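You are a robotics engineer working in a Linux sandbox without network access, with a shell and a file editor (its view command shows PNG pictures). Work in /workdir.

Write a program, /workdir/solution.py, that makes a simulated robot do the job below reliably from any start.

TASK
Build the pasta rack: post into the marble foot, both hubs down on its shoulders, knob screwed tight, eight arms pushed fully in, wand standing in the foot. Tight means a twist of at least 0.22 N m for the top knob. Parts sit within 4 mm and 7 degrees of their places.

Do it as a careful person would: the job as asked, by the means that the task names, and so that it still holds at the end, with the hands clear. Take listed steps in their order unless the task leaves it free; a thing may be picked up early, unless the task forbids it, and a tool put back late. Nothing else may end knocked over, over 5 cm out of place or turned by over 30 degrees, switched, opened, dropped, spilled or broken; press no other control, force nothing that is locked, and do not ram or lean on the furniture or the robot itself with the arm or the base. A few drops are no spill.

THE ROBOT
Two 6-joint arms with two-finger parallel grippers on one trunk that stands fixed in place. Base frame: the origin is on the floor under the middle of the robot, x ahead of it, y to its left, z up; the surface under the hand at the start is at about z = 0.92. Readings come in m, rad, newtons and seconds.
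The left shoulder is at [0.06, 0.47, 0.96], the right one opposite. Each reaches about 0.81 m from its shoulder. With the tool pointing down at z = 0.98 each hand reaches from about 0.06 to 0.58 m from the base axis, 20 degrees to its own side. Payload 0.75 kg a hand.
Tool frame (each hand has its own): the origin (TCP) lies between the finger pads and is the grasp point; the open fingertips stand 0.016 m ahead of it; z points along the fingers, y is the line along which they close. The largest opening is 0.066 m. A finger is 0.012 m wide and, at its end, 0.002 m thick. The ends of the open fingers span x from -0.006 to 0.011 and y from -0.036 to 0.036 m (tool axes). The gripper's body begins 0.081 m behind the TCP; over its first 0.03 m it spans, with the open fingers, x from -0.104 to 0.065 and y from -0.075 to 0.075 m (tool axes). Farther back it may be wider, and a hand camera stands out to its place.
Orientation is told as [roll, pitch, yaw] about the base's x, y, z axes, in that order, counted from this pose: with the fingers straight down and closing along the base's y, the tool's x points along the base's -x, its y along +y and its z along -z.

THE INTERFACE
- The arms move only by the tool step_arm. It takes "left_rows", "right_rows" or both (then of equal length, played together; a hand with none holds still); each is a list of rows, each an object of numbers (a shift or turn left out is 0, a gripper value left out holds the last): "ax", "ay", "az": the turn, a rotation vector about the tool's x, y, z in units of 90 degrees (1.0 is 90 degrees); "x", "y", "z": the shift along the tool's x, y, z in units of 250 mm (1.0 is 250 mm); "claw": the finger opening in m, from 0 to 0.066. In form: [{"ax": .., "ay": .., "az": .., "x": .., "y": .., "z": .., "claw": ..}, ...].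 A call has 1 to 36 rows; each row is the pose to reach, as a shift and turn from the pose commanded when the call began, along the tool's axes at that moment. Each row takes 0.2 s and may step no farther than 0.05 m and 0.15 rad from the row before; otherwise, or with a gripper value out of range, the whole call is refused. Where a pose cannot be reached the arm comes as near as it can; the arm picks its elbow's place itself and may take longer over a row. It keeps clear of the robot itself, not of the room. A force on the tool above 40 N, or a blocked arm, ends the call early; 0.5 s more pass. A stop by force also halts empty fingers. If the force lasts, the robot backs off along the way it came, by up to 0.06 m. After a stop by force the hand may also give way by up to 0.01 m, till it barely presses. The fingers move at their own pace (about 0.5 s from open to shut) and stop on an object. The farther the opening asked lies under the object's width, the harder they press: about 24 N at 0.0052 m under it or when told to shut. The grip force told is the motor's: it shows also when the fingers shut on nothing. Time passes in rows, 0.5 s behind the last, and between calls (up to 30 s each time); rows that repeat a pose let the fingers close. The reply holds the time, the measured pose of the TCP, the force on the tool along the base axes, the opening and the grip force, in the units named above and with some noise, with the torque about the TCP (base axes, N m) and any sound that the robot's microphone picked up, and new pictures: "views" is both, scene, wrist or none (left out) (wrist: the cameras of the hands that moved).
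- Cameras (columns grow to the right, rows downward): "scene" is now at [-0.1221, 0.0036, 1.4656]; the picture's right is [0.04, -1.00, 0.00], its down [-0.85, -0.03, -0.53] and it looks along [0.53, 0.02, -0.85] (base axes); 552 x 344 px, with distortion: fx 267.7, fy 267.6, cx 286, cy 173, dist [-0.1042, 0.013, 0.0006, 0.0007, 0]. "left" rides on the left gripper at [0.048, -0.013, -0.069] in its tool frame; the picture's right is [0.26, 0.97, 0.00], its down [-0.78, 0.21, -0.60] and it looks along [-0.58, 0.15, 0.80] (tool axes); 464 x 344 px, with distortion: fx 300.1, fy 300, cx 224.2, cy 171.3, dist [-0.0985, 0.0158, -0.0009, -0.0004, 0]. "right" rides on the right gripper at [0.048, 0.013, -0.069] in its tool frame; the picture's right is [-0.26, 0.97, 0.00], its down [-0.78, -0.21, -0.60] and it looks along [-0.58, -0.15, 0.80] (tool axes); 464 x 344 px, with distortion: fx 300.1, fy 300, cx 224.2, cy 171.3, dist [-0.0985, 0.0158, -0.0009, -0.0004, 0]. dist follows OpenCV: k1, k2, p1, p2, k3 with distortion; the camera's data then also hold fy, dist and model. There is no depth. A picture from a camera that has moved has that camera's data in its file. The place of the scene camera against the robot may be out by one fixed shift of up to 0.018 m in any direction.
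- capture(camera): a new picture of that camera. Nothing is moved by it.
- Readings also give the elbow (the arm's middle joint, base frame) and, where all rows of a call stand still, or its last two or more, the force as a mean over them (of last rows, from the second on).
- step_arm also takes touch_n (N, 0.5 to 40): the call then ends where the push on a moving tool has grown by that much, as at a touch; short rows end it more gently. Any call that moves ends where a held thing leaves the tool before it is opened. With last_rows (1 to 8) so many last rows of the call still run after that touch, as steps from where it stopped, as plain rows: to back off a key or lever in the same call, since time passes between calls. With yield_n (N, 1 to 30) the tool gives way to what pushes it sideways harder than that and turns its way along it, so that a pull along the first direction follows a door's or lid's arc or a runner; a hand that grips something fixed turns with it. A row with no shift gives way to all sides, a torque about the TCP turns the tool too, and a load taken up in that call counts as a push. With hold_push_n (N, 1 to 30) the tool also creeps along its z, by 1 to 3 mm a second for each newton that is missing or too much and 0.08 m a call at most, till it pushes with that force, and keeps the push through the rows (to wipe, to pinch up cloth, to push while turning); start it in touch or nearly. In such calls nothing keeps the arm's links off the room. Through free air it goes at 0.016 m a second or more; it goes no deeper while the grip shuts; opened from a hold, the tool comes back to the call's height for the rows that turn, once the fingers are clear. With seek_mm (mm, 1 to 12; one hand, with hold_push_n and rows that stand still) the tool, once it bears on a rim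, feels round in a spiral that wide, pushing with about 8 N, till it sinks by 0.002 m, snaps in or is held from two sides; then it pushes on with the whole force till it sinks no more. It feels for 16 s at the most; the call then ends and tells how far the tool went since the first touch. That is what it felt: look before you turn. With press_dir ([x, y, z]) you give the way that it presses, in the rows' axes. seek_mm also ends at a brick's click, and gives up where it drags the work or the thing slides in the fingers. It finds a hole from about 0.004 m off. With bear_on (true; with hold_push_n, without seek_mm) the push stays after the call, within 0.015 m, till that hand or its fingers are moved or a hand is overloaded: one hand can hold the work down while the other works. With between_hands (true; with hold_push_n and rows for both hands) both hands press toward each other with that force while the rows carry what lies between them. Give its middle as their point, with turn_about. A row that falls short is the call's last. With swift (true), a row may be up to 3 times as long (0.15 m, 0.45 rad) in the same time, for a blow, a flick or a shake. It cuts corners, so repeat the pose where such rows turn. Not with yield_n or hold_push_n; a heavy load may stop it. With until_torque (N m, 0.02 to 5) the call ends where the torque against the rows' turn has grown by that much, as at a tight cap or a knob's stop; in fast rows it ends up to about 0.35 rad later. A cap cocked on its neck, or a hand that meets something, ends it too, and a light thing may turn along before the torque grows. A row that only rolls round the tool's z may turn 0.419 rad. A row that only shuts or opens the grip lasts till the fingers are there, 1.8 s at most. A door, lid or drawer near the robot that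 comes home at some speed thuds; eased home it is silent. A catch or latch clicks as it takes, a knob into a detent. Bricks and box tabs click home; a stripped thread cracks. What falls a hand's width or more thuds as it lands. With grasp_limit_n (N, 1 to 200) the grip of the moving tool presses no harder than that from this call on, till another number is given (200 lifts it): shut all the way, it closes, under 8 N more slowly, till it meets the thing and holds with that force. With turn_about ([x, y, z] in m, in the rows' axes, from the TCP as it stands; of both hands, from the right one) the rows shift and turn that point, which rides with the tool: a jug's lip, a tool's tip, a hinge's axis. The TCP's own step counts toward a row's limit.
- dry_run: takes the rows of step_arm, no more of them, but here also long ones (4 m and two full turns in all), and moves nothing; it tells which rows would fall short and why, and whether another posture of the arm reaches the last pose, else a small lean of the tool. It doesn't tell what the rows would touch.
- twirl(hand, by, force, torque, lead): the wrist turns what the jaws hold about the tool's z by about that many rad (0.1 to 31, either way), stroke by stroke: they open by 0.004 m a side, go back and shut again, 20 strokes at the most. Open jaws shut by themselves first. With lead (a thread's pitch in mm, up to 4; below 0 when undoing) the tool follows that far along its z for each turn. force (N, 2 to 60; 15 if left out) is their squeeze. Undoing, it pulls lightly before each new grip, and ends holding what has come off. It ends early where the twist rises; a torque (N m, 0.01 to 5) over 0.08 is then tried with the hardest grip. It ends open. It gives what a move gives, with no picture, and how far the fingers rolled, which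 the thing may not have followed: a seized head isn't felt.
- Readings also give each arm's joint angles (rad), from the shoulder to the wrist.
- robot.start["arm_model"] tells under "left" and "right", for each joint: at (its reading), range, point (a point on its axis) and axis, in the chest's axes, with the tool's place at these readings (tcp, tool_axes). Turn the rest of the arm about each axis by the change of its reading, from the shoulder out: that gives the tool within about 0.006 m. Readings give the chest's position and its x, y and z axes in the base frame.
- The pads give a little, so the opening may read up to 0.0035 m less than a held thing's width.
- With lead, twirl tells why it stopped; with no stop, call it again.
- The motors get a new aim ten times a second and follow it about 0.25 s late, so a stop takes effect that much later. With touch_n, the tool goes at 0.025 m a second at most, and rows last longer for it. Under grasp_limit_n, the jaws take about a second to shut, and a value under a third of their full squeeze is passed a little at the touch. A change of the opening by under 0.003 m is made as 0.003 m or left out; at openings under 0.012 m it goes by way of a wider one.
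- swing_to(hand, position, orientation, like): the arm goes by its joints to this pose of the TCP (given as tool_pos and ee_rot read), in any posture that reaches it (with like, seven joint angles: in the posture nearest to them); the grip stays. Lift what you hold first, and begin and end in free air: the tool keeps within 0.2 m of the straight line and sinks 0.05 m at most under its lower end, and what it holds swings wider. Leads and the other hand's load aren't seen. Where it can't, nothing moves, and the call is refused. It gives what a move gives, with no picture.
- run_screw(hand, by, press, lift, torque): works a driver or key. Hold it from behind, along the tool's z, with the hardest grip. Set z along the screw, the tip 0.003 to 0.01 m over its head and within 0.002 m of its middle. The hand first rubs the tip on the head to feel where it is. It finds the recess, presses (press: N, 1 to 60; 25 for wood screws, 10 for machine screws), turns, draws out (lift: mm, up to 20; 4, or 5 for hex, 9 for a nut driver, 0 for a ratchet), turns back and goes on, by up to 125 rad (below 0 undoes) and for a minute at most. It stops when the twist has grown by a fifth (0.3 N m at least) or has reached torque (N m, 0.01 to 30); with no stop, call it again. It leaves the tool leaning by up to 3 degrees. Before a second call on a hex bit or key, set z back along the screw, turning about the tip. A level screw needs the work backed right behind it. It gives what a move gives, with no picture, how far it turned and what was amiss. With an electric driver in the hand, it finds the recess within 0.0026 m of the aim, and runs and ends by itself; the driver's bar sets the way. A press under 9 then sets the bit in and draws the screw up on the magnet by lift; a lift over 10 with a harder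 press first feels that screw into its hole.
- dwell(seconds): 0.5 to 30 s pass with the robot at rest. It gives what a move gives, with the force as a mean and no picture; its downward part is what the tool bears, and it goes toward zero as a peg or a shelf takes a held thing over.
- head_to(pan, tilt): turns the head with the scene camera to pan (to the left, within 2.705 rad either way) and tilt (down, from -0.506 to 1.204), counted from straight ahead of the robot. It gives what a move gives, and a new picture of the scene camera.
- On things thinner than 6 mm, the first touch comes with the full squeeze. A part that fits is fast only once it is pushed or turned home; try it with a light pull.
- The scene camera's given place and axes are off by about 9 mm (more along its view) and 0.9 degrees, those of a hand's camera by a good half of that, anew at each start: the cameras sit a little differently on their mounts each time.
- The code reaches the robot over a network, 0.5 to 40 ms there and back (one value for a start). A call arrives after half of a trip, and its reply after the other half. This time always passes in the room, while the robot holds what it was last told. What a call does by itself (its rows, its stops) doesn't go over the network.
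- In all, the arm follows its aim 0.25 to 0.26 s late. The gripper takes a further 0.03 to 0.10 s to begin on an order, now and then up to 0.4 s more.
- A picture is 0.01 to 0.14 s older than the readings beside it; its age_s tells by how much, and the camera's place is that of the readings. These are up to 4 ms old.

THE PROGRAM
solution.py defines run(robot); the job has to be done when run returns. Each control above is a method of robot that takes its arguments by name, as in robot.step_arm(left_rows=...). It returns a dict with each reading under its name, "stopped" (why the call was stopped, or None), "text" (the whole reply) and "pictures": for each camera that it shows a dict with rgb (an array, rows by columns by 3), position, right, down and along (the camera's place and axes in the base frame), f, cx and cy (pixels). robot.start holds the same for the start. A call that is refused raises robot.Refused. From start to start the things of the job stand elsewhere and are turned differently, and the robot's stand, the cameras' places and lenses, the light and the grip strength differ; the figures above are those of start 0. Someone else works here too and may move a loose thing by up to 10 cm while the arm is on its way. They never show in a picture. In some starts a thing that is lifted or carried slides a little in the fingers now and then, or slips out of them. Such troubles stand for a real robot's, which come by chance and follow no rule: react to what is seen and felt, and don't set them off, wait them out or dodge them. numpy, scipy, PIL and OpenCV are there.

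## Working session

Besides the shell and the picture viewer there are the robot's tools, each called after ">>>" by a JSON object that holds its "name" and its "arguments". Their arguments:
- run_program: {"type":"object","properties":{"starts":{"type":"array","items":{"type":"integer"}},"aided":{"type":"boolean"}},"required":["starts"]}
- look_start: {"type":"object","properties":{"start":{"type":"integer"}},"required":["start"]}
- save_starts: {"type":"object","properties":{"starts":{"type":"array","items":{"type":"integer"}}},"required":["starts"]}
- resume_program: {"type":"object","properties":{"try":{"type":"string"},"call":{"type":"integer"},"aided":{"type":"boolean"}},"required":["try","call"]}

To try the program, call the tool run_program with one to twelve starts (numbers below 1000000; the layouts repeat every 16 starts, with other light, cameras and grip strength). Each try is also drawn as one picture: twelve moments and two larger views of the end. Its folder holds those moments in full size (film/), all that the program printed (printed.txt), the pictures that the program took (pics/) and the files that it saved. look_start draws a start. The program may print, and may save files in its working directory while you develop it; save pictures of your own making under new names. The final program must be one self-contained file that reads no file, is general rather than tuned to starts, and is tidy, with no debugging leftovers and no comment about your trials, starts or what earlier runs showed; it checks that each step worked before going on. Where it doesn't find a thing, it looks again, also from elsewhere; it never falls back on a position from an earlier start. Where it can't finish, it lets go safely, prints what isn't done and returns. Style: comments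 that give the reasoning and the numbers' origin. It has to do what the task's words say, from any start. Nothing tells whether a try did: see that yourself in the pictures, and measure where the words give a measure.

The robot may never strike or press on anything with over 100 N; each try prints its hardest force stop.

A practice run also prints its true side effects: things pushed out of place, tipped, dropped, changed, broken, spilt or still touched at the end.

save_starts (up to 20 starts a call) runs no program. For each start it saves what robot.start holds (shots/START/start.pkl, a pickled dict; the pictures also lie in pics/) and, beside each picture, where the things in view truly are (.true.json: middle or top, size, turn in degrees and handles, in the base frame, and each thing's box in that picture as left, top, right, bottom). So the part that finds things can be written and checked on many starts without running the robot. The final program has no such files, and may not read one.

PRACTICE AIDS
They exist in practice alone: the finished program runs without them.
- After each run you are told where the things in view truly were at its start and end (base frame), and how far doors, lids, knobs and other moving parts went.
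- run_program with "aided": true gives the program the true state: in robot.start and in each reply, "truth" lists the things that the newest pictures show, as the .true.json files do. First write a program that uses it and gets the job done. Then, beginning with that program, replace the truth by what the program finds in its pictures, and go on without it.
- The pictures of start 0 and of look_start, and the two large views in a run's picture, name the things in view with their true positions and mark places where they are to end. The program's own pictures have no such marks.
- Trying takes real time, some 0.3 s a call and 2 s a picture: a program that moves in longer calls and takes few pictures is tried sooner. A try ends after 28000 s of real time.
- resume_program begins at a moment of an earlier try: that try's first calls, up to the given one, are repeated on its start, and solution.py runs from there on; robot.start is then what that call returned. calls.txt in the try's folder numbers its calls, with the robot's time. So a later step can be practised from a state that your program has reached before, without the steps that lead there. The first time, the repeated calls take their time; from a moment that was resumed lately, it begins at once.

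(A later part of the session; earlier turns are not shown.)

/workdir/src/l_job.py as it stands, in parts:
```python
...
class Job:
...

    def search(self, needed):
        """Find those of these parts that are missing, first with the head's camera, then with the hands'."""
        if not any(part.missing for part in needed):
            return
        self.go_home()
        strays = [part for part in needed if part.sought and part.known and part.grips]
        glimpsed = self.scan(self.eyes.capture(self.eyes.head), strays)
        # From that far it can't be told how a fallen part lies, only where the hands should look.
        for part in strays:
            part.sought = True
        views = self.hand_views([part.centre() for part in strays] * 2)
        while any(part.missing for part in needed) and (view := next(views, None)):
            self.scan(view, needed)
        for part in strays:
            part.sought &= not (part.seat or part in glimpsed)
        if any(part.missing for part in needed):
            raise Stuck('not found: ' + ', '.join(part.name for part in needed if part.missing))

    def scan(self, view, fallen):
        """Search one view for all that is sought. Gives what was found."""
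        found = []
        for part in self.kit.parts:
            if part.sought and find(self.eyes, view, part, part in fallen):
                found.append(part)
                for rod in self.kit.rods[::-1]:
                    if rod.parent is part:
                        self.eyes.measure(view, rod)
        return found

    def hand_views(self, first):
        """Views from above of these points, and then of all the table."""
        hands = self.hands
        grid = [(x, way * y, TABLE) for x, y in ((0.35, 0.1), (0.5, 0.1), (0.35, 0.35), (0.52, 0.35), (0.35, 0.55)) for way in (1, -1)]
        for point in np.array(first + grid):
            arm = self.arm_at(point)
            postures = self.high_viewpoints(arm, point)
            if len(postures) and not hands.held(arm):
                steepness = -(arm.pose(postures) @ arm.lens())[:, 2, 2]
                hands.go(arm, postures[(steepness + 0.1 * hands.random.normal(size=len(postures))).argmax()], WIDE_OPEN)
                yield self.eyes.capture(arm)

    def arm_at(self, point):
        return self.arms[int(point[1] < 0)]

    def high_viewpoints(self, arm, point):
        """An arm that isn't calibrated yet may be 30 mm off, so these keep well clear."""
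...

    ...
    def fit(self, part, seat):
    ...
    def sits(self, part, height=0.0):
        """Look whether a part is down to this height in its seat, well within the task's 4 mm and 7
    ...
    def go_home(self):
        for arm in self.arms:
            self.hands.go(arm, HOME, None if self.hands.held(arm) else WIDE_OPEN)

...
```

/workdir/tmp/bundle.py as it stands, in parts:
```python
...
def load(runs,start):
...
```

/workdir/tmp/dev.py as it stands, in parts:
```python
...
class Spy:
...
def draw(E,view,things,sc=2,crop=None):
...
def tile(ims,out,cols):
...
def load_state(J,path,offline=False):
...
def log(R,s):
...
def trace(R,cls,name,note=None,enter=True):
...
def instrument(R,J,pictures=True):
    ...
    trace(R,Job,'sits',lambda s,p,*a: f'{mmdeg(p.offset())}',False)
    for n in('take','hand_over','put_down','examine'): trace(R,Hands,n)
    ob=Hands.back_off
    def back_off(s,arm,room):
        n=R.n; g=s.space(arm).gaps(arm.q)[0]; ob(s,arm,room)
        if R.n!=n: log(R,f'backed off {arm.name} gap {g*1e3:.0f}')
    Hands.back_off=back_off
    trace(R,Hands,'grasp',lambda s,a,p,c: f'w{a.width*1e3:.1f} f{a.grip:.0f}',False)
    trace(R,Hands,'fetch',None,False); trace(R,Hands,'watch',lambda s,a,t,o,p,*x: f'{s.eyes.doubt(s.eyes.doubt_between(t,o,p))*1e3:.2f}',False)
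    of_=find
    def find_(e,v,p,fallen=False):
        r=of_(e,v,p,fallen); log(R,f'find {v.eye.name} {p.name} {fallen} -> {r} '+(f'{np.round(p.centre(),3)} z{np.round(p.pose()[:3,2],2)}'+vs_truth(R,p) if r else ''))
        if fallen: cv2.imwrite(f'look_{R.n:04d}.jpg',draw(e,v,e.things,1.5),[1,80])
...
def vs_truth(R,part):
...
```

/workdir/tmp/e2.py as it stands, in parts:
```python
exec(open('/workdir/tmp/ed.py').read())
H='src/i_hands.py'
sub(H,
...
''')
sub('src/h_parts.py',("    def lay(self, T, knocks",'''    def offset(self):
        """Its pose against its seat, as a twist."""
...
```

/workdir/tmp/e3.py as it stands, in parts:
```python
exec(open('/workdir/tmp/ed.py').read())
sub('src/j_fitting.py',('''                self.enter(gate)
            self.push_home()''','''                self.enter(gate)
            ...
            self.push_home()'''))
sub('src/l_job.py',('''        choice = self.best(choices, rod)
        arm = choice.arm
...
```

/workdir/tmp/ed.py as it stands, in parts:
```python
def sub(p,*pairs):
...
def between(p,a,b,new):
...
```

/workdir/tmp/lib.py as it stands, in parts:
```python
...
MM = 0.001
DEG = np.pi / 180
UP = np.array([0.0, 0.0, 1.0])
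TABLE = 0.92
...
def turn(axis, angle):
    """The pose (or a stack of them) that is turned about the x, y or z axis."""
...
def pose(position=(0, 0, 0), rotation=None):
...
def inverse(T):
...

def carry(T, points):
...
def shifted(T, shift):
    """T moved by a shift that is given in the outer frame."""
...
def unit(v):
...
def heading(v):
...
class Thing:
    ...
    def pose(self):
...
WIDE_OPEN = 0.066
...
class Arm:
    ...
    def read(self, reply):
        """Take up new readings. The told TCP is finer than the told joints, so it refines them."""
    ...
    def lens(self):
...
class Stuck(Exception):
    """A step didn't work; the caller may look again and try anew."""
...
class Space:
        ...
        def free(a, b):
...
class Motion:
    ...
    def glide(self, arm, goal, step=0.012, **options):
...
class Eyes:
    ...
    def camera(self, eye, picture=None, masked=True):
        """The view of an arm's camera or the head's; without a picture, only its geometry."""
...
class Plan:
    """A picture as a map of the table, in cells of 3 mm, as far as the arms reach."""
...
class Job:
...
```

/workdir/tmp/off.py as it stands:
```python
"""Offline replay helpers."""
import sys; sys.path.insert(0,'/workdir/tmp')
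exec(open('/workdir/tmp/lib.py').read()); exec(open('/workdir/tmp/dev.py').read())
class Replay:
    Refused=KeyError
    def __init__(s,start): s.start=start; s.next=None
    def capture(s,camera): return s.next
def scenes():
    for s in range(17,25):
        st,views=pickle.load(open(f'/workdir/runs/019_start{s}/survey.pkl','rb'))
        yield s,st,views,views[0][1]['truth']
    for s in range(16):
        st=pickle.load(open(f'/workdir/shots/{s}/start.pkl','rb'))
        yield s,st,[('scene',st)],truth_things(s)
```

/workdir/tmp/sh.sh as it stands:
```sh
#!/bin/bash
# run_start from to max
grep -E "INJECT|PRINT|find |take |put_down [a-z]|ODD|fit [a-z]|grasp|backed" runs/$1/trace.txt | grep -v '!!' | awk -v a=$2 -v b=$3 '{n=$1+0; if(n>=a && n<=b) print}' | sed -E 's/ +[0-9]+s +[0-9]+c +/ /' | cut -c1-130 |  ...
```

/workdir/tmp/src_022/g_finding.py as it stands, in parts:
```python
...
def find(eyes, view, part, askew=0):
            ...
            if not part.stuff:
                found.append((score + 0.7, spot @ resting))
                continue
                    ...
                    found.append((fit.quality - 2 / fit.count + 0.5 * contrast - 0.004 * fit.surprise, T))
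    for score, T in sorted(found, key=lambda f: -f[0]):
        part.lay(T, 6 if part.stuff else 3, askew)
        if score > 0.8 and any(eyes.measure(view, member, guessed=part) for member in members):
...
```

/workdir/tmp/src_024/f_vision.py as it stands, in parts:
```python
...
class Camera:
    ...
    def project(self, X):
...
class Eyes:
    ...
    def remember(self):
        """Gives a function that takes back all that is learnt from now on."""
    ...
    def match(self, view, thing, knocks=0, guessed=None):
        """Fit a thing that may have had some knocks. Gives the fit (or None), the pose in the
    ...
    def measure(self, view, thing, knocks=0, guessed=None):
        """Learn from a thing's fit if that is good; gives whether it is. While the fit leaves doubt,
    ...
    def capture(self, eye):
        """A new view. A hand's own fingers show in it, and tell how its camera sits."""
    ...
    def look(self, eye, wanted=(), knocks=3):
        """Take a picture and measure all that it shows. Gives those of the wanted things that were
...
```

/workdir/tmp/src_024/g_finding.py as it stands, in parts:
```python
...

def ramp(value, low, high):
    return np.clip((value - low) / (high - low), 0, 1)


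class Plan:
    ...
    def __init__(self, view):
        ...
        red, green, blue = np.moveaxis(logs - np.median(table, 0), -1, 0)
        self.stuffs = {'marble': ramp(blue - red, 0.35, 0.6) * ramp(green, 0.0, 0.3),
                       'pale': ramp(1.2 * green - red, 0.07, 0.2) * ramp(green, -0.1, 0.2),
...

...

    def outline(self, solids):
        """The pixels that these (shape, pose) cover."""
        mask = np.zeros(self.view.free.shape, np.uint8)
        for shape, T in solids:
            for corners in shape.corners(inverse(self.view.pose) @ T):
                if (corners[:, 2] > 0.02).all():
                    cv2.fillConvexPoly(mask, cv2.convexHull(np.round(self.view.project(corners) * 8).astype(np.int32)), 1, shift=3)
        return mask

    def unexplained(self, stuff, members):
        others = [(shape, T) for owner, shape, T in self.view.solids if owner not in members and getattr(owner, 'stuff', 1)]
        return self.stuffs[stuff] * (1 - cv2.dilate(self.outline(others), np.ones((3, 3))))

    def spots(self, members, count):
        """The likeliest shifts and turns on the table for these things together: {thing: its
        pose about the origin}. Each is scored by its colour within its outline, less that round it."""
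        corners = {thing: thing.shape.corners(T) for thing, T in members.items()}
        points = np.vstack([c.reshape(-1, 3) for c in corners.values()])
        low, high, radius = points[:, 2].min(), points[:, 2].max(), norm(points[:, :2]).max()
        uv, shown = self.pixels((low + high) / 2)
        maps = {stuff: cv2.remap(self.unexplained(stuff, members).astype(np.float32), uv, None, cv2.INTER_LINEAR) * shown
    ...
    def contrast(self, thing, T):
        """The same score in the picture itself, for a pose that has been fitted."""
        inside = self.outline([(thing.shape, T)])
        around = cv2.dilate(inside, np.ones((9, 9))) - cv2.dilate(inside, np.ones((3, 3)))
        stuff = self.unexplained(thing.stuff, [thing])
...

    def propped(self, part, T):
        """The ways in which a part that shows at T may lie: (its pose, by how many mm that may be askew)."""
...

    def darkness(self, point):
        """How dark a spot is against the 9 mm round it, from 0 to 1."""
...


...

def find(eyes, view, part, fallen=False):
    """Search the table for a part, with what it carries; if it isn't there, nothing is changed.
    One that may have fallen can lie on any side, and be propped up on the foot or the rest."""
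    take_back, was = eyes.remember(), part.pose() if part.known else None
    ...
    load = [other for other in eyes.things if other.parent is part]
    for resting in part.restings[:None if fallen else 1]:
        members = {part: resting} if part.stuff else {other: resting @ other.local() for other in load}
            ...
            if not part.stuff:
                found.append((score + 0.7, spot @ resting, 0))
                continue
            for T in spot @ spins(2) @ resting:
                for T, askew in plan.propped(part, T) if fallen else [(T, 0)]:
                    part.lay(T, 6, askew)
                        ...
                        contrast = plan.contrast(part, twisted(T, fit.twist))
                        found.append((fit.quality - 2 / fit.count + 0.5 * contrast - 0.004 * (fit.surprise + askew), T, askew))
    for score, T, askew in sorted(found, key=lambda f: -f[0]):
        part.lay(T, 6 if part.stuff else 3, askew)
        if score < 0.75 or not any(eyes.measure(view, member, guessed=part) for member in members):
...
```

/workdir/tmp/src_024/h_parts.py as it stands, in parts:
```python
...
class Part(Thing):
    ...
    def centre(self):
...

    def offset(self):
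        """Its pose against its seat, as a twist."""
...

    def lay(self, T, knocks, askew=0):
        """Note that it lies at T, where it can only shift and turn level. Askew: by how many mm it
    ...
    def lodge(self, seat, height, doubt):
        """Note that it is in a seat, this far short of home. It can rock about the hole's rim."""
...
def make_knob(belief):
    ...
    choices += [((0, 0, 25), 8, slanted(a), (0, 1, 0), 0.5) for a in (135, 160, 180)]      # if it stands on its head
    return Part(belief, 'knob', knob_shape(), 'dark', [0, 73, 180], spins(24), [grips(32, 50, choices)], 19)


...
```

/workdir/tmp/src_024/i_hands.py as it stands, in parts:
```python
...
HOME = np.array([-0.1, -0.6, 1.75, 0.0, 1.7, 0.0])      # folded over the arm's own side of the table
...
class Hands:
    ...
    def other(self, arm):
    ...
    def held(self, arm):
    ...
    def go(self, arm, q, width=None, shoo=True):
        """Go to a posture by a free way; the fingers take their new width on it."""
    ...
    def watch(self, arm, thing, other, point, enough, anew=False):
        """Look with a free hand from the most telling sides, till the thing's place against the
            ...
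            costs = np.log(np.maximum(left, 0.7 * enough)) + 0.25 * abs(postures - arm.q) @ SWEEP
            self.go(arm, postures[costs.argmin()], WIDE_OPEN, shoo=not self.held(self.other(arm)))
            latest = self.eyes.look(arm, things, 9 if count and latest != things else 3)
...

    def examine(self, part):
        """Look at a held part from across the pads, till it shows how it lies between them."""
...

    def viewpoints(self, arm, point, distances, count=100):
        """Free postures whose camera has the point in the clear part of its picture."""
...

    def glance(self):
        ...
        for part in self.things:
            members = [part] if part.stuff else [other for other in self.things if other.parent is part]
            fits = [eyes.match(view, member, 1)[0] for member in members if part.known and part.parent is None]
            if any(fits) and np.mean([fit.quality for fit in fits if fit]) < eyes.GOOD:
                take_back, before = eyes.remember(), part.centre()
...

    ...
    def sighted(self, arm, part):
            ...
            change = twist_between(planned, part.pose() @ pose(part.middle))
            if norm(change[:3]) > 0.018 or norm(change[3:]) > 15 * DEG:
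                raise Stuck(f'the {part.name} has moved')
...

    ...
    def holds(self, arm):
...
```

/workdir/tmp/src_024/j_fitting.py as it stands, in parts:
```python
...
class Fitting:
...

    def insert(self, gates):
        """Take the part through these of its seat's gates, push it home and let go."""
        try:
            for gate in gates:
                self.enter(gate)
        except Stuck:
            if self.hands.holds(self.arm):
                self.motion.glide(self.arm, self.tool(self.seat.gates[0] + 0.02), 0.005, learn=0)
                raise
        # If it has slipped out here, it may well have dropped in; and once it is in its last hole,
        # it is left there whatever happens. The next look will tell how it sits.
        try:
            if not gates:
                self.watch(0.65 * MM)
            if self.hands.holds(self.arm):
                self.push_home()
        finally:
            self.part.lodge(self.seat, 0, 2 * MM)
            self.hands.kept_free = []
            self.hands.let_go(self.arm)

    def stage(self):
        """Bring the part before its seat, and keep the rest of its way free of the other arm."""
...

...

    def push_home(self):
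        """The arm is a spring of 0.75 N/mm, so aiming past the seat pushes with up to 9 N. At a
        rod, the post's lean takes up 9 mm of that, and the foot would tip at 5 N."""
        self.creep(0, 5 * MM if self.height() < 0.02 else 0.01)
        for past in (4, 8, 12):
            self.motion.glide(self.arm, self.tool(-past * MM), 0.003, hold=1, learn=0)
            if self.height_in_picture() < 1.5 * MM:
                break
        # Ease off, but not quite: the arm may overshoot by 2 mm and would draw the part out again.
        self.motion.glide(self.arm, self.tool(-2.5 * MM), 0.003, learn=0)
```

```bash
cd /workdir && awk '$1>=1385 && $1<=1450' runs/024_start47/trace.txt | grep -v "fingers:" | sed -E 's/ +[0-9]+s +[0-9]+c / /' | cut -c1-150 | head -50; python3 - <<'E'
import json
last=None
for l in open('/workdir/runs/024_start47/truth.jsonl'):
    n,t=json.loads(l)
    if 1380<n<1530:
        f=[x[1:] for x in t if x[0] in('notched rest','red wand')]
        if f!=last: print(n,f)
        last=f
E
```

```text
1385       look right [rod 2 pale hub] 3 -> [rod 2 pale hub] 
1385     watch right rod 2 pale hub [ 0.38 -0.07  1.16] 0.7m -> [pale hub rod 2] 1.33
1387       look right [rod 2 pale hub] 3 -> [rod 2 pale hub] 
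1389       look right [rod 2 pale hub] 3 -> [rod 2 pale hub] 
1389     watch right rod 2 pale hub [ 0.38 -0.08  1.16] 0.7m -> [pale hub rod 2] 1.44
1389   sits rod 2 -> False [ 3.6 -3.4  4.5  3.4  3.9  0. ]
1389   push_again rod 2
1389     take rod 2 <right w10 g29 s3.9>
1393       look right [rod 2] 9 -> [rod 2] 
1399       grasp right rod 2 <right w10 g29 s3.9> -> None w9.5 f24
1401       look left [rod 2 pale hub] 3 -> [rod 2 pale hub] 
1404       look left [rod 2 pale hub] 3 -> [rod 2 pale hub] 
1406       look left [rod 2 pale hub] 3 -> [rod 2 pale hub] 
1406     watch left rod 2 pale hub [ 0.4  -0.01  1.16] 0.7m -> [pale hub rod 2] 0.94
1406     push_home 
1407       creep 0 5.0m -> True err [ 0.1 -0.3  0.5  0.2 -0.  -0.1] F[ 2.  8. -2.]
1409         look left [pale hub rod 2] -> [pale hub rod 2] 
1409       height_in_picture  -> 0.7m err [-0.8  1.  -3.8  0.1 -0.3  0. ] F[-4. -8. -1.]
1410     push_home -> None err [-0.  -0.2 -2.6 -0.1 -0.1 -0.1] F[ 5.  8. -0.]
1415       look right [rod 2 pale hub] 3 -> [rod 2 pale hub] 
1417       look right [rod 2 pale hub] 3 -> [rod 2 pale hub] 
1417     watch right rod 2 pale hub [ 0.38 -0.08  1.16] 0.7m -> [pale hub rod 2] 1.27
1417   sits rod 2 -> True [ 3.2 -1.9  0.9  1.8  3.2  0. ]
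1419 fit rod 3 @dark hub:-146
1419     take rod 3 <right w10 g4 s1.5>
1422       find scene rod 3 False -> True [0.24 0.37 0.93] z[ 0.01 -1.   -0.  ] | rod 3 off [-179  287 -232]
1424       look right [rod 3] 9 -> [rod 3] 
1429       grasp right rod 3 <right w10 g4 s1.5> -> None w7.5 f24
1430   fetch rod 3 @dark hub:-146 -> <right w8 g0 s2.2> 
1430   stage 
1432     find scene rest False -> True [ 0.36 -0.23  0.92] z[-0.  0.  1.] | rest off [ 103 -109 -276]
1432   stage !! the rest has been moved
1432 fit !! the rest has been moved
1432 PRINT Setback: the rest has been moved.
1433 fit rod 3 @dark hub:-146
1433   fetch rod 3 @dark hub:-146 -> <right w8 g0 s2.3> 
1433   stage 
1438       look left [rod 3 dark hub] 3 -> [rod 3 dark hub] 
1440       look left [rod 3 dark hub] 3 -> [dark hub] 
1442         find_in_hand rod 3 -> False [0. 0. 0. 0. 0. 0.]
1442       look left [rod 3 dark hub] 9 -> [dark hub] 
1444         find_in_hand rod 3 -> False [0. 0. 0. 0. 0. 0.]
1444       look left [rod 3 dark hub] 9 -> [dark hub] 
1446       look left [rod 3 dark hub] 9 -> [rod 3 dark hub] 
1446     watch left rod 3 dark hub [ 0.36 -0.02  1.23] 0.9m -> [dark hub rod 3] 7.38
1446   stage -> None err [-3.7  6.3 47.2  9.7  8.  -0.6] F[ 2. -4. -1.]
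1446   enter 19.3m
1383 [[[0.41, -0.45, 0.941], -97.0, 90], [[0.431, -0.319, 0.93], -97.0, 0]]
1389 [[[0.41, -0.45, 0.941], -97.0, 90]]
1391 [[[0.41, -0.45, 0.941], -97.0, 90], [[0.431, -0.319, 0.93], -97.0, 0]]
1401 [[[0.41, -0.45, 0.941], -97.0, 90]]
1415 [[[0.41, -0.45, 0.941], -97.0, 90], [[0.431, -0.319, 0.93], -97.0, 0]]
1432 [[[0.295, -0.348, 0.926], -121.0, 89], [[0.261, -0.12, 1.196], -155.0, 65]]
1435 [[[0.295, -0.348, 0.926], -121.0, 89], [[0.257, -0.117, 1.193], -157.0, 66]]
1438 [[[0.295, -0.348, 0.926], -121.0, 89], [[0.256, -0.116, 1.191], -159.0, 66]]
1440 [[[0.295, -0.348, 0.926], -121.0, 89], [[0.256, -0.115, 1.19], -160.0, 67]]
1444 [[[0.295, -0.348, 0.926], -121.0, 89], [[0.263, -0.112, 1.18], -158.0, 68]]
1446 [[[0.295, -0.348, 0.926], -121.0, 89], [[0.262, -0.116, 1.183], -159.0, 64]]
1456 [[[0.295, -0.348, 0.926], -121.0, 89], [[0.279, -0.109, 1.195], -163.0, 65]]
1458 [[[0.295, -0.348, 0.926], -121.0, 89], [[0.279, -0.108, 1.194], -163.0, 65]]
1460 [[[0.295, -0.348, 0.926], -121.0, 89], [[0.28, -0.108, 1.192], -164.0, 65]]
1463 [[[0.295, -0.348, 0.926], -121.0, 89], [[0.28, -0.107, 1.192], -165.0, 65]]
1465 [[[0.295, -0.348, 0.926], -121.0, 89], [[0.279, -0.107, 1.192], -165.0, 65]]
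1469 [[[0.295, -0.348, 0.926], -121.0, 89], [[0.389, -0.164, 1.047], -26.0, 68]]
1479 [[[0.295, -0.348, 0.926], -121.0, 89]]
1481 [[[0.295, -0.348, 0.926], -121.0, 89], [[0.388, -0.143, 0.95], 6.0, 18]]
1515 [[[0.295, -0.348, 0.926], -121.0, 89], [[0.382, -0.147, 0.93], 4.0, 0]]
```

```bash
cd /workdir && tmp/sh.sh 024_start47 830 1425 60 | grep -E "rod 3|INJECT" | head -30; cat > tmp/q2.py <<'E'
exec(open('/workdir/tmp/v1.py').read().split("if __name__")[0])
def case(run,n):
    run='/workdir/runs/'+run; P=pics_of(run); st0=pickle.load(open('/workdir/shots/0/start.pkl','rb'))
    R=Replay(st0); R.n=0; J=Job(R); load_state(J,f'{run}/state_{n:04d}.pkl',True); eye=J.arms['right' in P[n]]
    R.truth=[dict(zip(('name','centre','yaw','tilt'),x)) for l in open(run+'/truth.jsonl') for k,t in [json.loads(l)] if k==n for x in t]
    return J,eye,picture(P[n]),R
if __name__=='__main__':
    ims=[]
    for run,n in(('024_start51',931),('024_start51',775),('024_start42',902)):
        J,eye,pic,R=case(run,n); v=J.eyes.camera(eye,pic); p=Plan(v)
        logs=np.log(v.image+8)
        ims+=[pic['rgb'][...,::-1],(np.dstack([p.stuffs['marble'],p.stuffs['pale'],p.stuffs['dark']])*255).astype(np.uint8),
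              (np.dstack([p.stuffs['pale']*(1-p.stuffs['marble'])]*3)*255).astype(np.uint8)]
    tile(ims,'/workdir/tmp/a.png',3)
E
python3 tmp/q2.py
```

```text
 830 INJECT drop rod 3 at [ 0.42 -0.1   1.25]
 837 find scene rod 3 True -> True [0.54 0.09 0.93] z[ 0.02 -1.   -0.  ] | rod 3 off [  67   48 -299]
 839 find left rod 3 True -> False 
 842 find left rod 3 True -> False 
 844 find left rod 3 True -> False 
 847 find right rod 3 True -> False 
 849 find left rod 3 True -> False 
 851 find right rod 3 True -> True [ 0.41 -0.23  0.93] z[-0.07 -1.    0.  ] | rod 3 off [ -2  -4 -16]
 851 fit rod 3 @pale hub:78
 851 PRINT Setback: neither hand can take the rod 3.
 853 fit rod 3 @pale hub:78
 853 PRINT Setback: neither hand can take the rod 3.
 872 INJECT slide rod 4 at [ 0.44 -0.2   1.15]
1419 fit rod 3 @dark hub:-146
```

View /workdir/tmp/a.png

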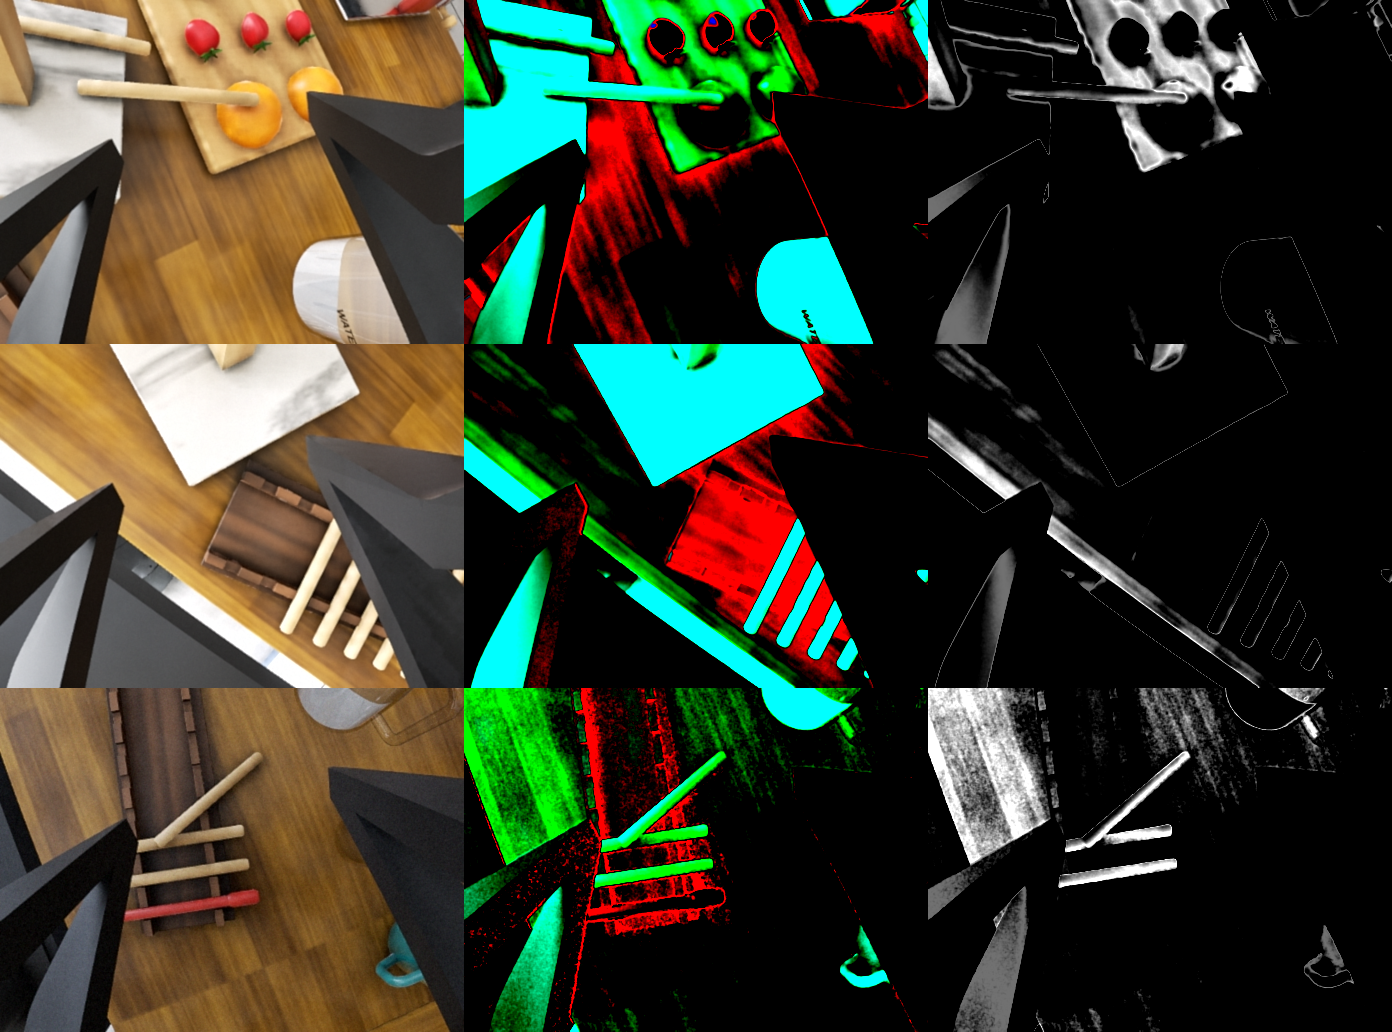

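```bash
cd /workdir && sed -n 1,60p src/c_belief.py; cat tmp/ed.py; grep -n "def scan\|glimpsed" -r tmp/dev.py
```

```text
# ---------------------------------------------------------------------------------------------
# What the robot believes. The arms are several degrees off their readings, so their errors, the
# cameras' mounts and the places of all parts are estimated together, in one Kalman filter.
# ---------------------------------------------------------------------------------------------

class Belief:
    def __init__(self):
        self.mean, self.cov = np.zeros(0), np.zeros((0, 0))

    def enrol(self, sigmas):
        slot = slice(len(self.mean), len(self.mean) + len(sigmas))
        self.mean = np.pad(self.mean, (0, len(sigmas)))
        self.cov = np.pad(self.cov, (0, len(sigmas)))
        self.fade(slot, 0.0, np.diag(np.square(sigmas)))
        return slot

    def fade(self, slot, keep, doubt):
        """Keep this share of what is known of a slot, and add new doubt."""
        self.mean[slot] *= keep
        self.cov[slot] *= keep
        self.cov[:, slot] *= keep
        self.cov[slot, slot] += doubt


class Thing:
    """A part. Its pose is held in its parent's frame: a hand, another part or (None) the room."""

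    def __init__(self, belief, name, shape):
        self.belief, self.name, self.shape = belief, name, shape
        self.slot = belief.enrol(np.zeros(6))
        self.parent = self.anchor = self.play = self.seat = None
        self.sought = True      # not seen where it was last; it still counts as in the way there

    @property
    def known(self):
        return self.anchor is not None and getattr(self.parent, 'known', True)

    @property
    def missing(self):
        return self.sought or not self.known

    def put(self, parent, local, doubt, play=np.zeros(6), frame=np.eye(4)):
        """Doubt: how well this pose is known. Play: how a small knock moves it. Both are standard
        deviations in a frame that is given in the thing's own."""
        self.parent, self.anchor, self.seat, self.sought = parent, local, None, False
        doubt, self.play = (adjoint(frame) @ np.diag(s ** 2) @ adjoint(frame).T for s in (doubt, play))
        self.belief.fade(self.slot, 0.0, doubt)

    def loosen(self, knocks):
        self.belief.fade(self.slot, 1.0, knocks ** 2 * self.play)

    def joined(self):
        """It and what it is seated in, down to the foot: a knock at it may move any of these."""
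        return [self] + (self.parent.joined() if self.seat else [])

    def shake(self):
        """The doubt that one knock adds to its pose, in its own axes."""
        carries = [(adjoint(inverse(self.pose()) @ member.pose()), member.play) for member in self.joined()]
        return sum(A @ play @ A.T for A, play in carries)

def sub(p,*pairs):
    p='/workdir/'+p; s=open(p).read()
    for a,b in pairs:
        assert a in s,(p,a); s=s.replace(a,b)
    open(p,'w').write(s)
def between(p,a,b,new):
    p='/workdir/'+p; s=open(p).read(); i=s.index(a); j=len(s) if b is None else s.index(b,i)
    open(p,'w').write(s[:i]+new+s[j:])
```

```bash
cd /workdir && cat > tmp/e1.py <<'E'
exec(open('/workdir/tmp/ed.py').read())
sub('src/g_finding.py',
("""        self.stuffs = {'marble'""","""        self.warmth = red - blue
        self.stuffs = {'marble'"""),
("""    def unexplained(self, stuff, members):
        others = [(shape, T) for owner, shape, T in self.view.solids if owner not in members and getattr(owner, 'stuff', 1)]
        return self.stuffs[stuff] * (1 - cv2.dilate(self.outline(others), np.ones((3, 3))))
""","""    def unexplained(self, stuff, members):
        \"\"\"Where this stuff shows, other than on known things. What lies on the foot is warmer than its marble.\"\"\"
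        shows = self.stuffs[stuff]
        for owner, shape, T in self.view.solids:
            if owner not in members and getattr(owner, 'stuff', True):
                covered = cv2.dilate(self.outline([(shape, T)]), np.ones((3, 3))) > 0
                if owner and owner.stuff == 'marble' and covered.any():
                    covered &= self.warmth < np.median(self.warmth[covered]) + 0.12
                shows = shows * ~covered
        return shows
"""),
("""        inside = self.outline([(thing.shape, T)])
""","""        inside = self.outline(thing.shape, T) * self.view.free
"""),
("self.outline([(shape, T)])","self.outline(shape, T)"),
("""    def outline(self, solids):
        \"\"\"The pixels that these (shape, pose) cover.\"\"\"
        mask = np.zeros(self.view.free.shape, np.uint8)
        for shape, T in solids:
            for corners in shape.corners(inverse(self.view.pose) @ T):
                if (corners[:, 2] > 0.02).all():
                    cv2.fillConvexPoly(mask, cv2.convexHull(np.round(self.view.project(corners) * 8).astype(np.int32)), 1, shift=3)
        return mask
""","""    def outline(self, shape, T):
        \"\"\"The pixels that a shape covers.\"\"\"
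        mask = np.zeros(self.view.free.shape, np.uint8)
        for corners in shape.corners(inverse(self.view.pose) @ T):
            if (corners[:, 2] > 0.02).all():
                cv2.fillConvexPoly(mask, cv2.convexHull(np.round(self.view.project(corners) * 8).astype(np.int32)), 1, shift=3)
        return mask
"""),
("""def find(eyes, view, part, fallen=False):
    \"\"\"Search the table for a part, with what it carries; if it isn't there, nothing is changed.
    One that may have fallen can lie on any side, and be propped up on the foot or the rest.\"\"\"""",
"""def find(eyes, view, part, stray=False):
    \"\"\"Search the table for a part, with what it carries; if it isn't there, nothing is changed.
    A stray one may have fallen: it can lie on any side, and be propped up on something.\"\"\""""),
("[:None if fallen else 1]","[:None if stray else 1]"),
("found.append((score + 0.7, spot @ resting, 0))","found.append((score + 0.7, spot @ resting))"),
("for T, askew in plan.propped(part, T) if fallen else [(T, 0)]:","for T, askew in [(T, 0), (plan.raised(part, T), ASKEW)][:1 + stray]:"),
("0.004 * (fit.surprise + askew), T, askew))","0.004 * (fit.surprise + askew), T))"),
("""    for score, T, askew in sorted(found, key=lambda f: -f[0]):
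        part.lay(T, 6 if part.stuff else 3, askew)""","""    for score, T in sorted(found, key=lambda f: -f[0]):
        part.lay(T, 6 if part.stuff else 3, ASKEW * stray)"""),
("def ramp(value","ASKEW = 15      # mm: a fallen part lies between the table and the foot's top, which is 35 mm higher\n\n\ndef ramp(value"),
)
between('src/g_finding.py',"    def propped(self","    def darkness",'''    def raised(self, part, T):
        """The pose that shows like T, but lies 20 mm higher."""
        sight = self.view.pose[:3, 3] - carry(T, part.middle)
        return shifted(T, sight / sight[2] * 0.02)

''')
sub('src/h_parts.py',("[0, 73, 180]","[0, 73, 126, 180]"),
("""    def offset(self):""","""    def lies_as_usual(self):
        \"\"\"Whether it is on the bare table, on its usual side.\"\"\"
        return self.known and self.parent is None and (abs(self.pose() - self.restings[0])[2, 2:] < (0.1, 6 * MM)).all()

    def offset(self):"""))
between('src/i_hands.py',"    def examine(self","    def viewpoints",'''    def face(self, eye, point, sights):
        """Turn a hand's camera on a point, along one of these directions as far as may be. Gives whether it can."""
        postures = self.viewpoints(eye, point, (0.2, 0.32))
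        if len(postures):
            along = ((eye.pose(postures) @ eye.lens())[:, :3, 2] @ np.transpose(sights)).max(1)
            self.go_to_look(eye, postures[(along + 0.08 * self.random.normal(size=len(postures))).argmax()])
        return len(postures) > 0

    def go_to_look(self, eye, q):
        """Empty fingers open wide, out of their camera's way; a hand that holds something isn't disturbed."""
        self.go(eye, q, None if self.held(eye) else WIDE_OPEN, shoo=not self.held(self.other(eye)))

    def examine(self, part):
        """Look at a held part from across the pads, till it shows how it lies between them."""
        eye, tool = self.other(part.parent), part.parent.pose()
        for _ in range(4):
            if self.face(eye, tool[:3, 3], [tool[:3, 1], -tool[:3, 1]]) and self.eyes.look(eye, [part], 9):
                return

    def survey(self, eye, part):
        """Look from both sides at a part that was found from above. That tells how high it lies,
        and whether it is the part at all: the edge of a board may pass for a rod in one view."""
        def shows(side):
            if not self.face(eye, part.centre(), [unit(side * across - UP)]):
                return False
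            view = self.eyes.capture(eye)
            return self.eyes.measure(view, part, 3) and Plan(view).contrast(part, part.pose()) > 0.15
        across = turn('z', heading(part.pose()[:3, 2]))[:3, 1]
        return all(shows(side) or shows(side) for side in (1, -1))

''')
sub('src/i_hands.py',
("self.go(arm, postures[costs.argmin()], WIDE_OPEN, shoo=not self.held(self.other(arm)))","self.go_to_look(arm, postures[costs.argmin()])"),
("""            members = [part] if part.stuff else [other for other in self.things if other.parent is part]
            fits = [eyes.match(view, member, 1)[0] for member in members if part.known and part.parent is None]
""","""            # The rest is known by its rods, and it takes three of them to tell it from stray ones.
            load = [other for other in self.things if other.parent is part]
            members = [part] if part.stuff else load * (len(load) > 2)
            fits = [eyes.match(view, member, 1)[0] for member in members if part.lies_as_usual()]
"""))
between('src/l_job.py',"    def search(self","    def arm_at",'''    def search(self, needed):
        """Find those of these parts that are missing, first with the head's camera, then with the hands'."""
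        if not any(part.missing for part in needed):
            return
        self.go_home()
        strays = [part for part in needed if part.sought and part.known and part.grips]
        view = self.eyes.capture(self.eyes.head)
        self.scan(view, [part for part in self.kit.parts if part not in strays])
        # From that far it can't be told how a stray part lies, only where the hands should look first.
        take_back = self.eyes.remember()
        hints = [part.centre() for part in strays if find(self.eyes, view, part, stray=True)]
        take_back()
        views = self.hand_views(hints + [part.centre() for part in strays] + hints)
        while any(part.missing for part in needed) and (view := next(views, None)):
            self.scan(view, [part for part in self.kit.parts if part not in strays])
            take_back = self.eyes.remember()
            found = next((part for part in strays if part.sought and find(self.eyes, view, part, stray=True)), None)
            if found and not self.hands.survey(view.eye, found):
                take_back()
        # One that was missed in its seat, but lies nowhere else, is looked for there again.
        for part in strays:
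            part.sought &= not part.seat
        if any(part.missing for part in needed):
            raise Stuck('not found: ' + ', '.join(part.name for part in needed if part.missing))

    def scan(self, view, parts):
        """Search one view for those of these parts that are sought."""
        for part in parts:
            if part.sought and find(self.eyes, view, part):
                for rod in self.kit.rods[::-1]:
                    if rod.parent is part:
                        self.eyes.measure(view, rod)

    def hand_views(self, first):
        """Views from above of these points, and then of all the table."""
        hands = self.hands
        grid = [(x, way * y, TABLE) for x, y in ((0.35, 0.1), (0.5, 0.1), (0.35, 0.35), (0.52, 0.35), (0.35, 0.55)) for way in (-1, 1)]
        for point in np.array(first + grid):
            arm = self.arm_at(point)
            postures = self.high_viewpoints(arm, point)
            if len(postures):
                steepness = -(arm.pose(postures) @ arm.lens())[:, 2, 2]
                hands.go_to_look(arm, postures[(steepness + 0.1 * hands.random.normal(size=len(postures))).argmax()])
                yield self.eyes.capture(arm)

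''')
sub('src/l_job.py',("self.hands.go(arm, HOME, None if self.hands.held(arm) else WIDE_OPEN)","self.hands.go(arm, HOME, None if self.hands.held(arm) else WIDE_OPEN)"))
between('src/j_fitting.py',"    def insert(self","    def stage",'''    def insert(self, gates):
        """Take the part through these of its seat's gates, push it home and let go."""
        try:
            for gate in gates:
                self.enter(gate)
            if not gates:
                self.watch(0.65 * MM)
            self.push_home()
        except Stuck:
            # Half way into its last hole it stays put; and if it has slipped out of the fingers, it may
            # well have dropped in. The next look will tell how it sits. Else it is drawn out again.
            if self.hands.holds(self.arm) and self.height_in_picture() > self.seat.gates[-1] / 2:
                self.motion.glide(self.arm, self.tool(self.seat.gates[0] + 0.02), 0.005, learn=0)
                raise
        self.part.lodge(self.seat, 0, 2 * MM)
        self.hands.kept_free = []
        self.hands.let_go(self.arm)

''')
between('src/j_fitting.py',"    def push_home(self",None,'''    def push_home(self):
        """The arm is a spring of 0.75 N/mm, so aiming past the seat pushes with up to 9 N. At a
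        rod, the post's lean takes up 9 mm of that, and the foot would tip at 5 N."""
        self.creep(0, 5 * MM if self.height() < 0.02 else 0.01)
        height = np.inf
        for past in (4, 8, 12):
            self.motion.glide(self.arm, self.tool(-past * MM), 0.003, hold=1, learn=0)
            height, before = self.height_in_picture(), height
            if height < 1.5 * MM or height > before - 0.5 * MM:
                break
        # Ease off, but not quite: the arm may overshoot by 2 mm and would draw the part out again.
        self.motion.glide(self.arm, self.tool(max(height, 0) - 2.5 * MM), 0.003, learn=0)
        if height > 4 * MM:
            raise Stuck(f'the {self.part.name} jams on its way in')
''')
sub('src/j_fitting.py',("> 15 * DEG:","> 7 * DEG:"))
sub('tmp/dev.py',("def find_(e,v,p,fallen=False):\n        r=of_(e,v,p,fallen);","def find_(e,v,p,stray=False):\n        fallen=stray; r=of_(e,v,p,fallen);"),
("for n in('take','hand_over','put_down','examine'): trace(R,Hands,n)","for n in('take','hand_over','put_down','examine'): trace(R,Hands,n)\n    trace(R,Hands,'survey',lambda s,e,p: f'{np.round(p.centre(),3)} z{np.round(p.pose()[:3,2],2)}'+vs_truth(R,p))\n    oc=Plan.contrast\n    def contrast(s,th,T):\n        r=oc(s,th,T)\n        if sys._getframe(1).f_code.co_name=='shows': log(R,f'contrast {r:.2f}'+vs_truth(R,th)); cv2.imwrite(f'look_{R.n:04d}.jpg',draw(H.eyes,s.view,H.things,1.5),[1,80])\n        return r\n    Plan.contrast=contrast"))
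E
python3 tmp/e1.py && python3 build.py && grep -n "self.free" src/f_vision.py | head; cat > tmp/q3.py <<'E'
exec(open('/workdir/tmp/q2.py').read().split("if __name__=='__main__':\n    ims")[0])
ims=[]
for run,n,name in(('024_start51',931,'rod 5'),('024_start51',775,'rod 2'),('024_start42',902,'rod 6'),('024_start47',851,'rod 3'),('024_start41',326,'knob'),('024_start45',110,'pale hub')):
    J,eye,pic,R=case(run,n); p=[t for t in J.kit.parts if t.name==name][0]; p.sought=True
    v=J.eyes.camera(eye,pic); t=time.time(); r=find(J.eyes,v,p,True)
    print(run,n,r,np.round(p.centre(),3),np.round(p.pose()[:3,2],2),vs_truth(R,p),f'{time.time()-t:.0f}s',r and Plan(v).contrast(p,p.pose()))
    ims.append(draw(J.eyes,v,[p],1))
tile(ims,'/workdir/tmp/a.png',3)
E
python3 tmp/q3.py
```

```text
12:        self.free = np.ones(self.size[::-1], np.uint8)
17:                cv2.fillConvexPoly(self.free, cv2.convexHull(self.project(X).astype(np.int32)), 0)
18:        self.free = cv2.erode(self.free, np.ones((5, 5), np.uint8))
36:        return inside & (self.free[row, column] > 0) if masked else inside
132:                maps.append(np.pad((steep - cv2.blur(steep, (15, 15))) * self.free, self.MARGIN))
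024_start51 931 True [ 0.54 -0.07  0.95] [ 0.95 -0.31  0.03]  | rod 5 off [ 13  15 -17] 2s 0.6492615091087292
024_start51 775 False [ 0.27 -0.13  0.95] [-0.01 -0.99 -0.12]  | rod 2 off [-74  83  13] 2s False
024_start42 902 True [ 0.45 -0.36  0.93] [-0.92 -0.35  0.19]  | rod 6 off [  3   0 -11] 2s 0.7501722240065224
024_start47 851 True [ 0.41 -0.23  0.93] [ 0.07  0.99 -0.12]  | rod 3 off [ -2   0 -17] 2s 0.7491101877957249
024_start41 326 True [0.32 0.23 0.94] [ 0.6   0.46 -0.65]  | knob off [ 5 -3  0] 8s 0.7465504744633834
024_start45 110 True [0.5  0.06 0.93] [-0.  0.  1.]  | pale hub off [-5  5 -1] 6s 0.7677178517139661
```

View /workdir/tmp/a.png

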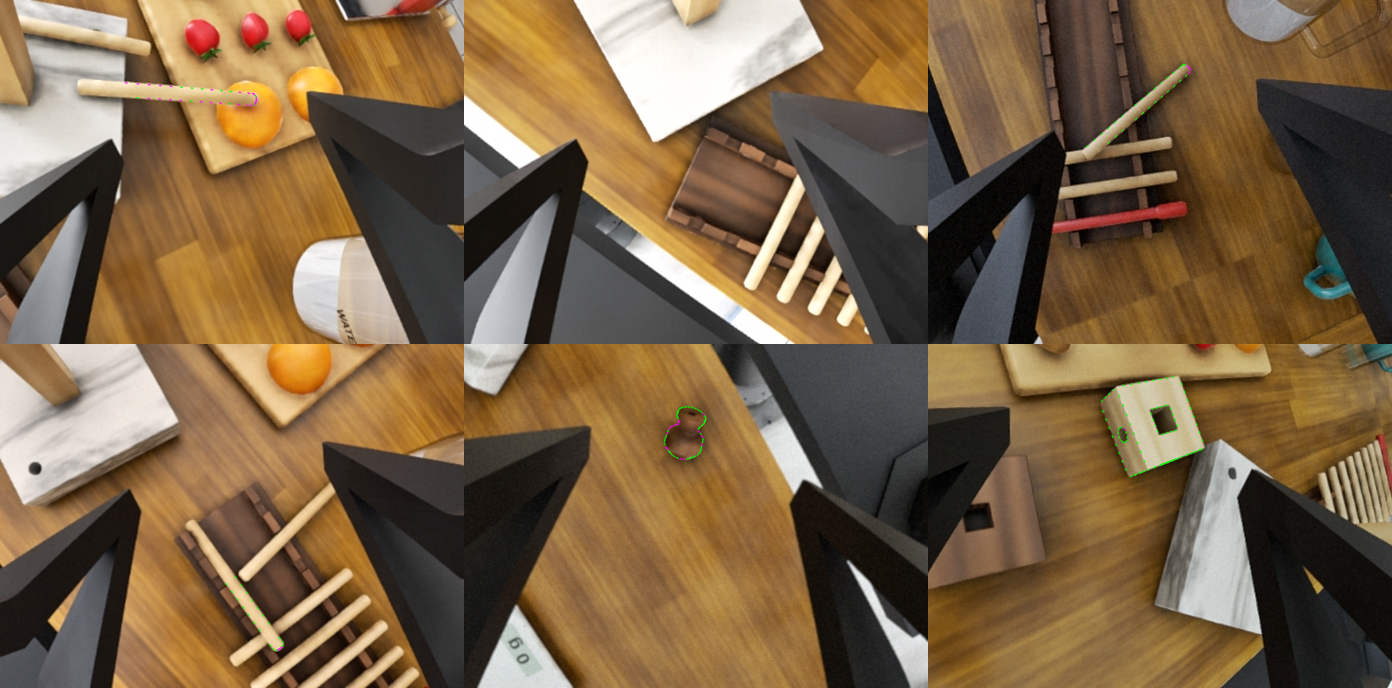

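```bash
cd /workdir && sed -n 1,112p src/f_vision.py
```

```text
# ---------------------------------------------------------------------------------------------
# Seeing. A part is measured by fitting the edges of its shape to the edges in a picture.
# ---------------------------------------------------------------------------------------------

class Camera:
    """A lens at a pose, with what stands in its view; a View has a picture as well."""

    def __init__(self, picture, T, solids, fingers=()):
        self.focal, self.centre = np.array([picture['f'], picture['fy']]), np.array([picture['cx'], picture['cy']])
        self.dist, self.size = np.array(picture['dist'], float), np.array(picture['rgb'].shape[1::-1])
        self.pose, self.solids = T, solids
        self.free = np.ones(self.size[::-1], np.uint8)
        for hull in fingers:
            X = np.vstack([np.linspace(a, b, 7) for a in hull for b in hull])
            X = X[abs(X[:, :2]).max(1) < 1.5 * X[:, 2]]
            if len(X):
                cv2.fillConvexPoly(self.free, cv2.convexHull(self.project(X).astype(np.int32)), 0)
        self.free = cv2.erode(self.free, np.ones((5, 5), np.uint8))

    def project(self, X):
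        a, b = np.moveaxis(np.clip(X[..., :2] / np.maximum(X[..., 2:], 1e-3), -1.6, 1.6), -1, 0)
        k1, k2, p1, p2 = self.dist[:4]
        r2 = a * a + b * b
        bulge = 1 + k1 * r2 + k2 * r2 * r2
        return self.centre + self.focal * np.stack([a * bulge + 2 * p1 * a * b + p2 * (r2 + 2 * a * a),
                                                    b * bulge + p1 * (r2 + 2 * b * b) + 2 * p2 * a * b], -1)

    def rays(self, uv):
        K = np.array([[self.focal[0], 0, self.centre[0]], [0, self.focal[1], self.centre[1]], [0, 0, 1]])
        flat = cv2.undistortPointsIter(np.array(uv, float).reshape(-1, 1, 2), K, self.dist, None, None, (3, 20, 1e-8))
        return np.c_[flat[:, 0], np.ones(len(flat))]

    def shows(self, uv, masked=True):
        inside = ((uv > 3) & (uv < self.size - 4)).all(-1)
        column, row = np.moveaxis(np.where(inside[..., None], uv + 0.5, 0).astype(int), -1, 0)
        return inside & (self.free[row, column] > 0) if masked else inside

    @staticmethod
    def hidden(X, boxes, halves, rounds):
        """Whether the sight lines to these points pass through a box or drum (all in camera axes)."""
        back = inverse(boxes)
        eye, line = back[:, None, :3, 3], X @ np.swapaxes(back[:, :3, :3], 1, 2)
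        line, halves = np.where(abs(line) < 1e-9, 1e-9, line), halves[:, None] - 0.3 * MM
        enter, leave = (-np.sign(line) * halves - eye) / line, (np.sign(line) * halves - eye) / line
        a, b = (line[..., :2] ** 2).sum(-1), (line[..., :2] * eye[..., :2]).sum(-1)
        root = np.sqrt(np.maximum(b * b - a * ((eye[..., :2] ** 2).sum(-1) - halves[..., 0] ** 2), 0))
        enter = np.maximum(enter.max(-1), np.where(rounds[:, None], (-b - root) / a, -np.inf))
        leave = np.minimum(leave.min(-1), np.where(rounds[:, None], (-b + root) / a, np.inf))
        return ((enter < leave) & (enter < 1) & (enter > 0)).any(0)

    def screens(self, thing):
        """The boxes of everything but this thing, in camera axes."""
        others = [(shape, inverse(self.pose) @ T) for owner, shape, T in self.solids if owner is not thing]
        return (np.concatenate([T @ shape.boxes for shape, T in others]),
                np.concatenate([shape.halves for shape, _ in others]),
                np.concatenate([shape.rounds for shape, _ in others]))

    def marks(self, shape, T, screens, masked=True):
        """The visible edge points of a shape at T (camera axes): the points, their pixels, their
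        normals there and how far (px) a twist of the shape moves them along these."""
        points, tangents = shape.outline(inverse(T)[:3, 3])
        X = carry(T, points)
        uv = self.project(X)
        keep = (X[:, 2] > 0.02) & self.shows(uv, masked)
        if masked:
            keep[keep] = ~self.hidden(X[keep], *screens)
            if shape.profile is None:
                keep[keep] = ~self.hidden(X[keep], T @ shape.boxes, shape.halves, shape.rounds)
        points, tangents, X, uv = points[keep], tangents[keep], X[keep], uv[keep]
        slopes = (self.project(X[:, None] + 1e-5 * T[:3, :3].T) - uv[:, None]) / 1e-5
        run = (tangents[..., None] * slopes).sum(1)
        normals = unit(run[:, ::-1] * [1, -1])
        if shape.profile is not None:       # there they point outwards
            normals *= np.sign(((uv - self.project(carry(T, shape.core(points)))) * normals).sum(1, keepdims=True))
        # Two edges within 3 px of each other blur into one, and one seen end-on has no direction.
        step = uv - uv[:, None]
        off, along = abs((step * normals[:, None]).sum(2)), abs((step * unit(run)[:, None]).sum(2))
        crowded = (off > 0.5 + 0.3 * along) & (off < 3) & (along < 6) & (abs(normals @ normals.T) > 0.97)
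        keep = ~crowded.any(1) & (norm(run) * X[:, 2] > 0.3 * self.focal[0])
        push = (slopes * normals[:, None]).sum(2)
        return points[keep], uv[keep], normals[keep], np.c_[push, np.cross(points, push)][keep]

    def jitter(self, shape, T):
        """What one picture can't tell of a pose, as blur and bevels shift all edges by some 0.25 px."""
        middle = shape.points.mean(0)
        X = carry(T, middle)
        sight, pixel = unit(X) @ T[:3, :3], 0.25 * norm(X) / self.focal[0]
        cov = np.diag([(0.1 * MM) ** 2 + (0.5 * pixel) ** 2] * 3 + [(0.1 * DEG) ** 2] * 3)
        cov[:3, :3] += np.outer(sight, sight) * (pixel * norm(X) / shape.girth) ** 2
        return adjoint(pose(middle)) @ cov @ adjoint(pose(middle)).T


class View(Camera):
    EDGE = 0.4          # px by which a single edge point may be off
    SWELL = 0.4         # px by which glare or shade may widen or narrow the whole outline of a round thing
    MARGIN = 120        # px round the edge maps, so that a search may run over the picture's rim

    def __init__(self, picture, T, solids, fingers=()):
        super().__init__(picture, T, solids, fingers)
        self.raw = picture['rgb']
        self.image = cv2.GaussianBlur(self.raw.astype(np.float32), (0, 0), 0.6)
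        self.maps = None

    def edges(self, uv, normals, reach):
        """The offset (px) along each normal to the likeliest edge, that edge's strength, and how
        clearly (0 to 1) it runs the way it should, which grain and clutter seldom do."""
        offsets = np.arange(-reach - 1, reach + 1.01, 0.5)
        grid = uv[:, None] + offsets[:, None] * normals[:, None]
        strips = [cv2.remap(self.image, (grid + k * (normals[:, ::-1] * [1, -1])[:, None]).astype(np.float32), None,
                            cv2.INTER_CUBIC, borderMode=cv2.BORDER_REPLICATE) for k in (-1, 0, 1)]
        colours, offsets = np.maximum(sum(strips) / 3, 0), offsets[2:-2]
        strength, astray = norm(colours[:, 3:-1] - colours[:, 1:-3]), norm(strips[2] - strips[0])[:, 2:-2]
```

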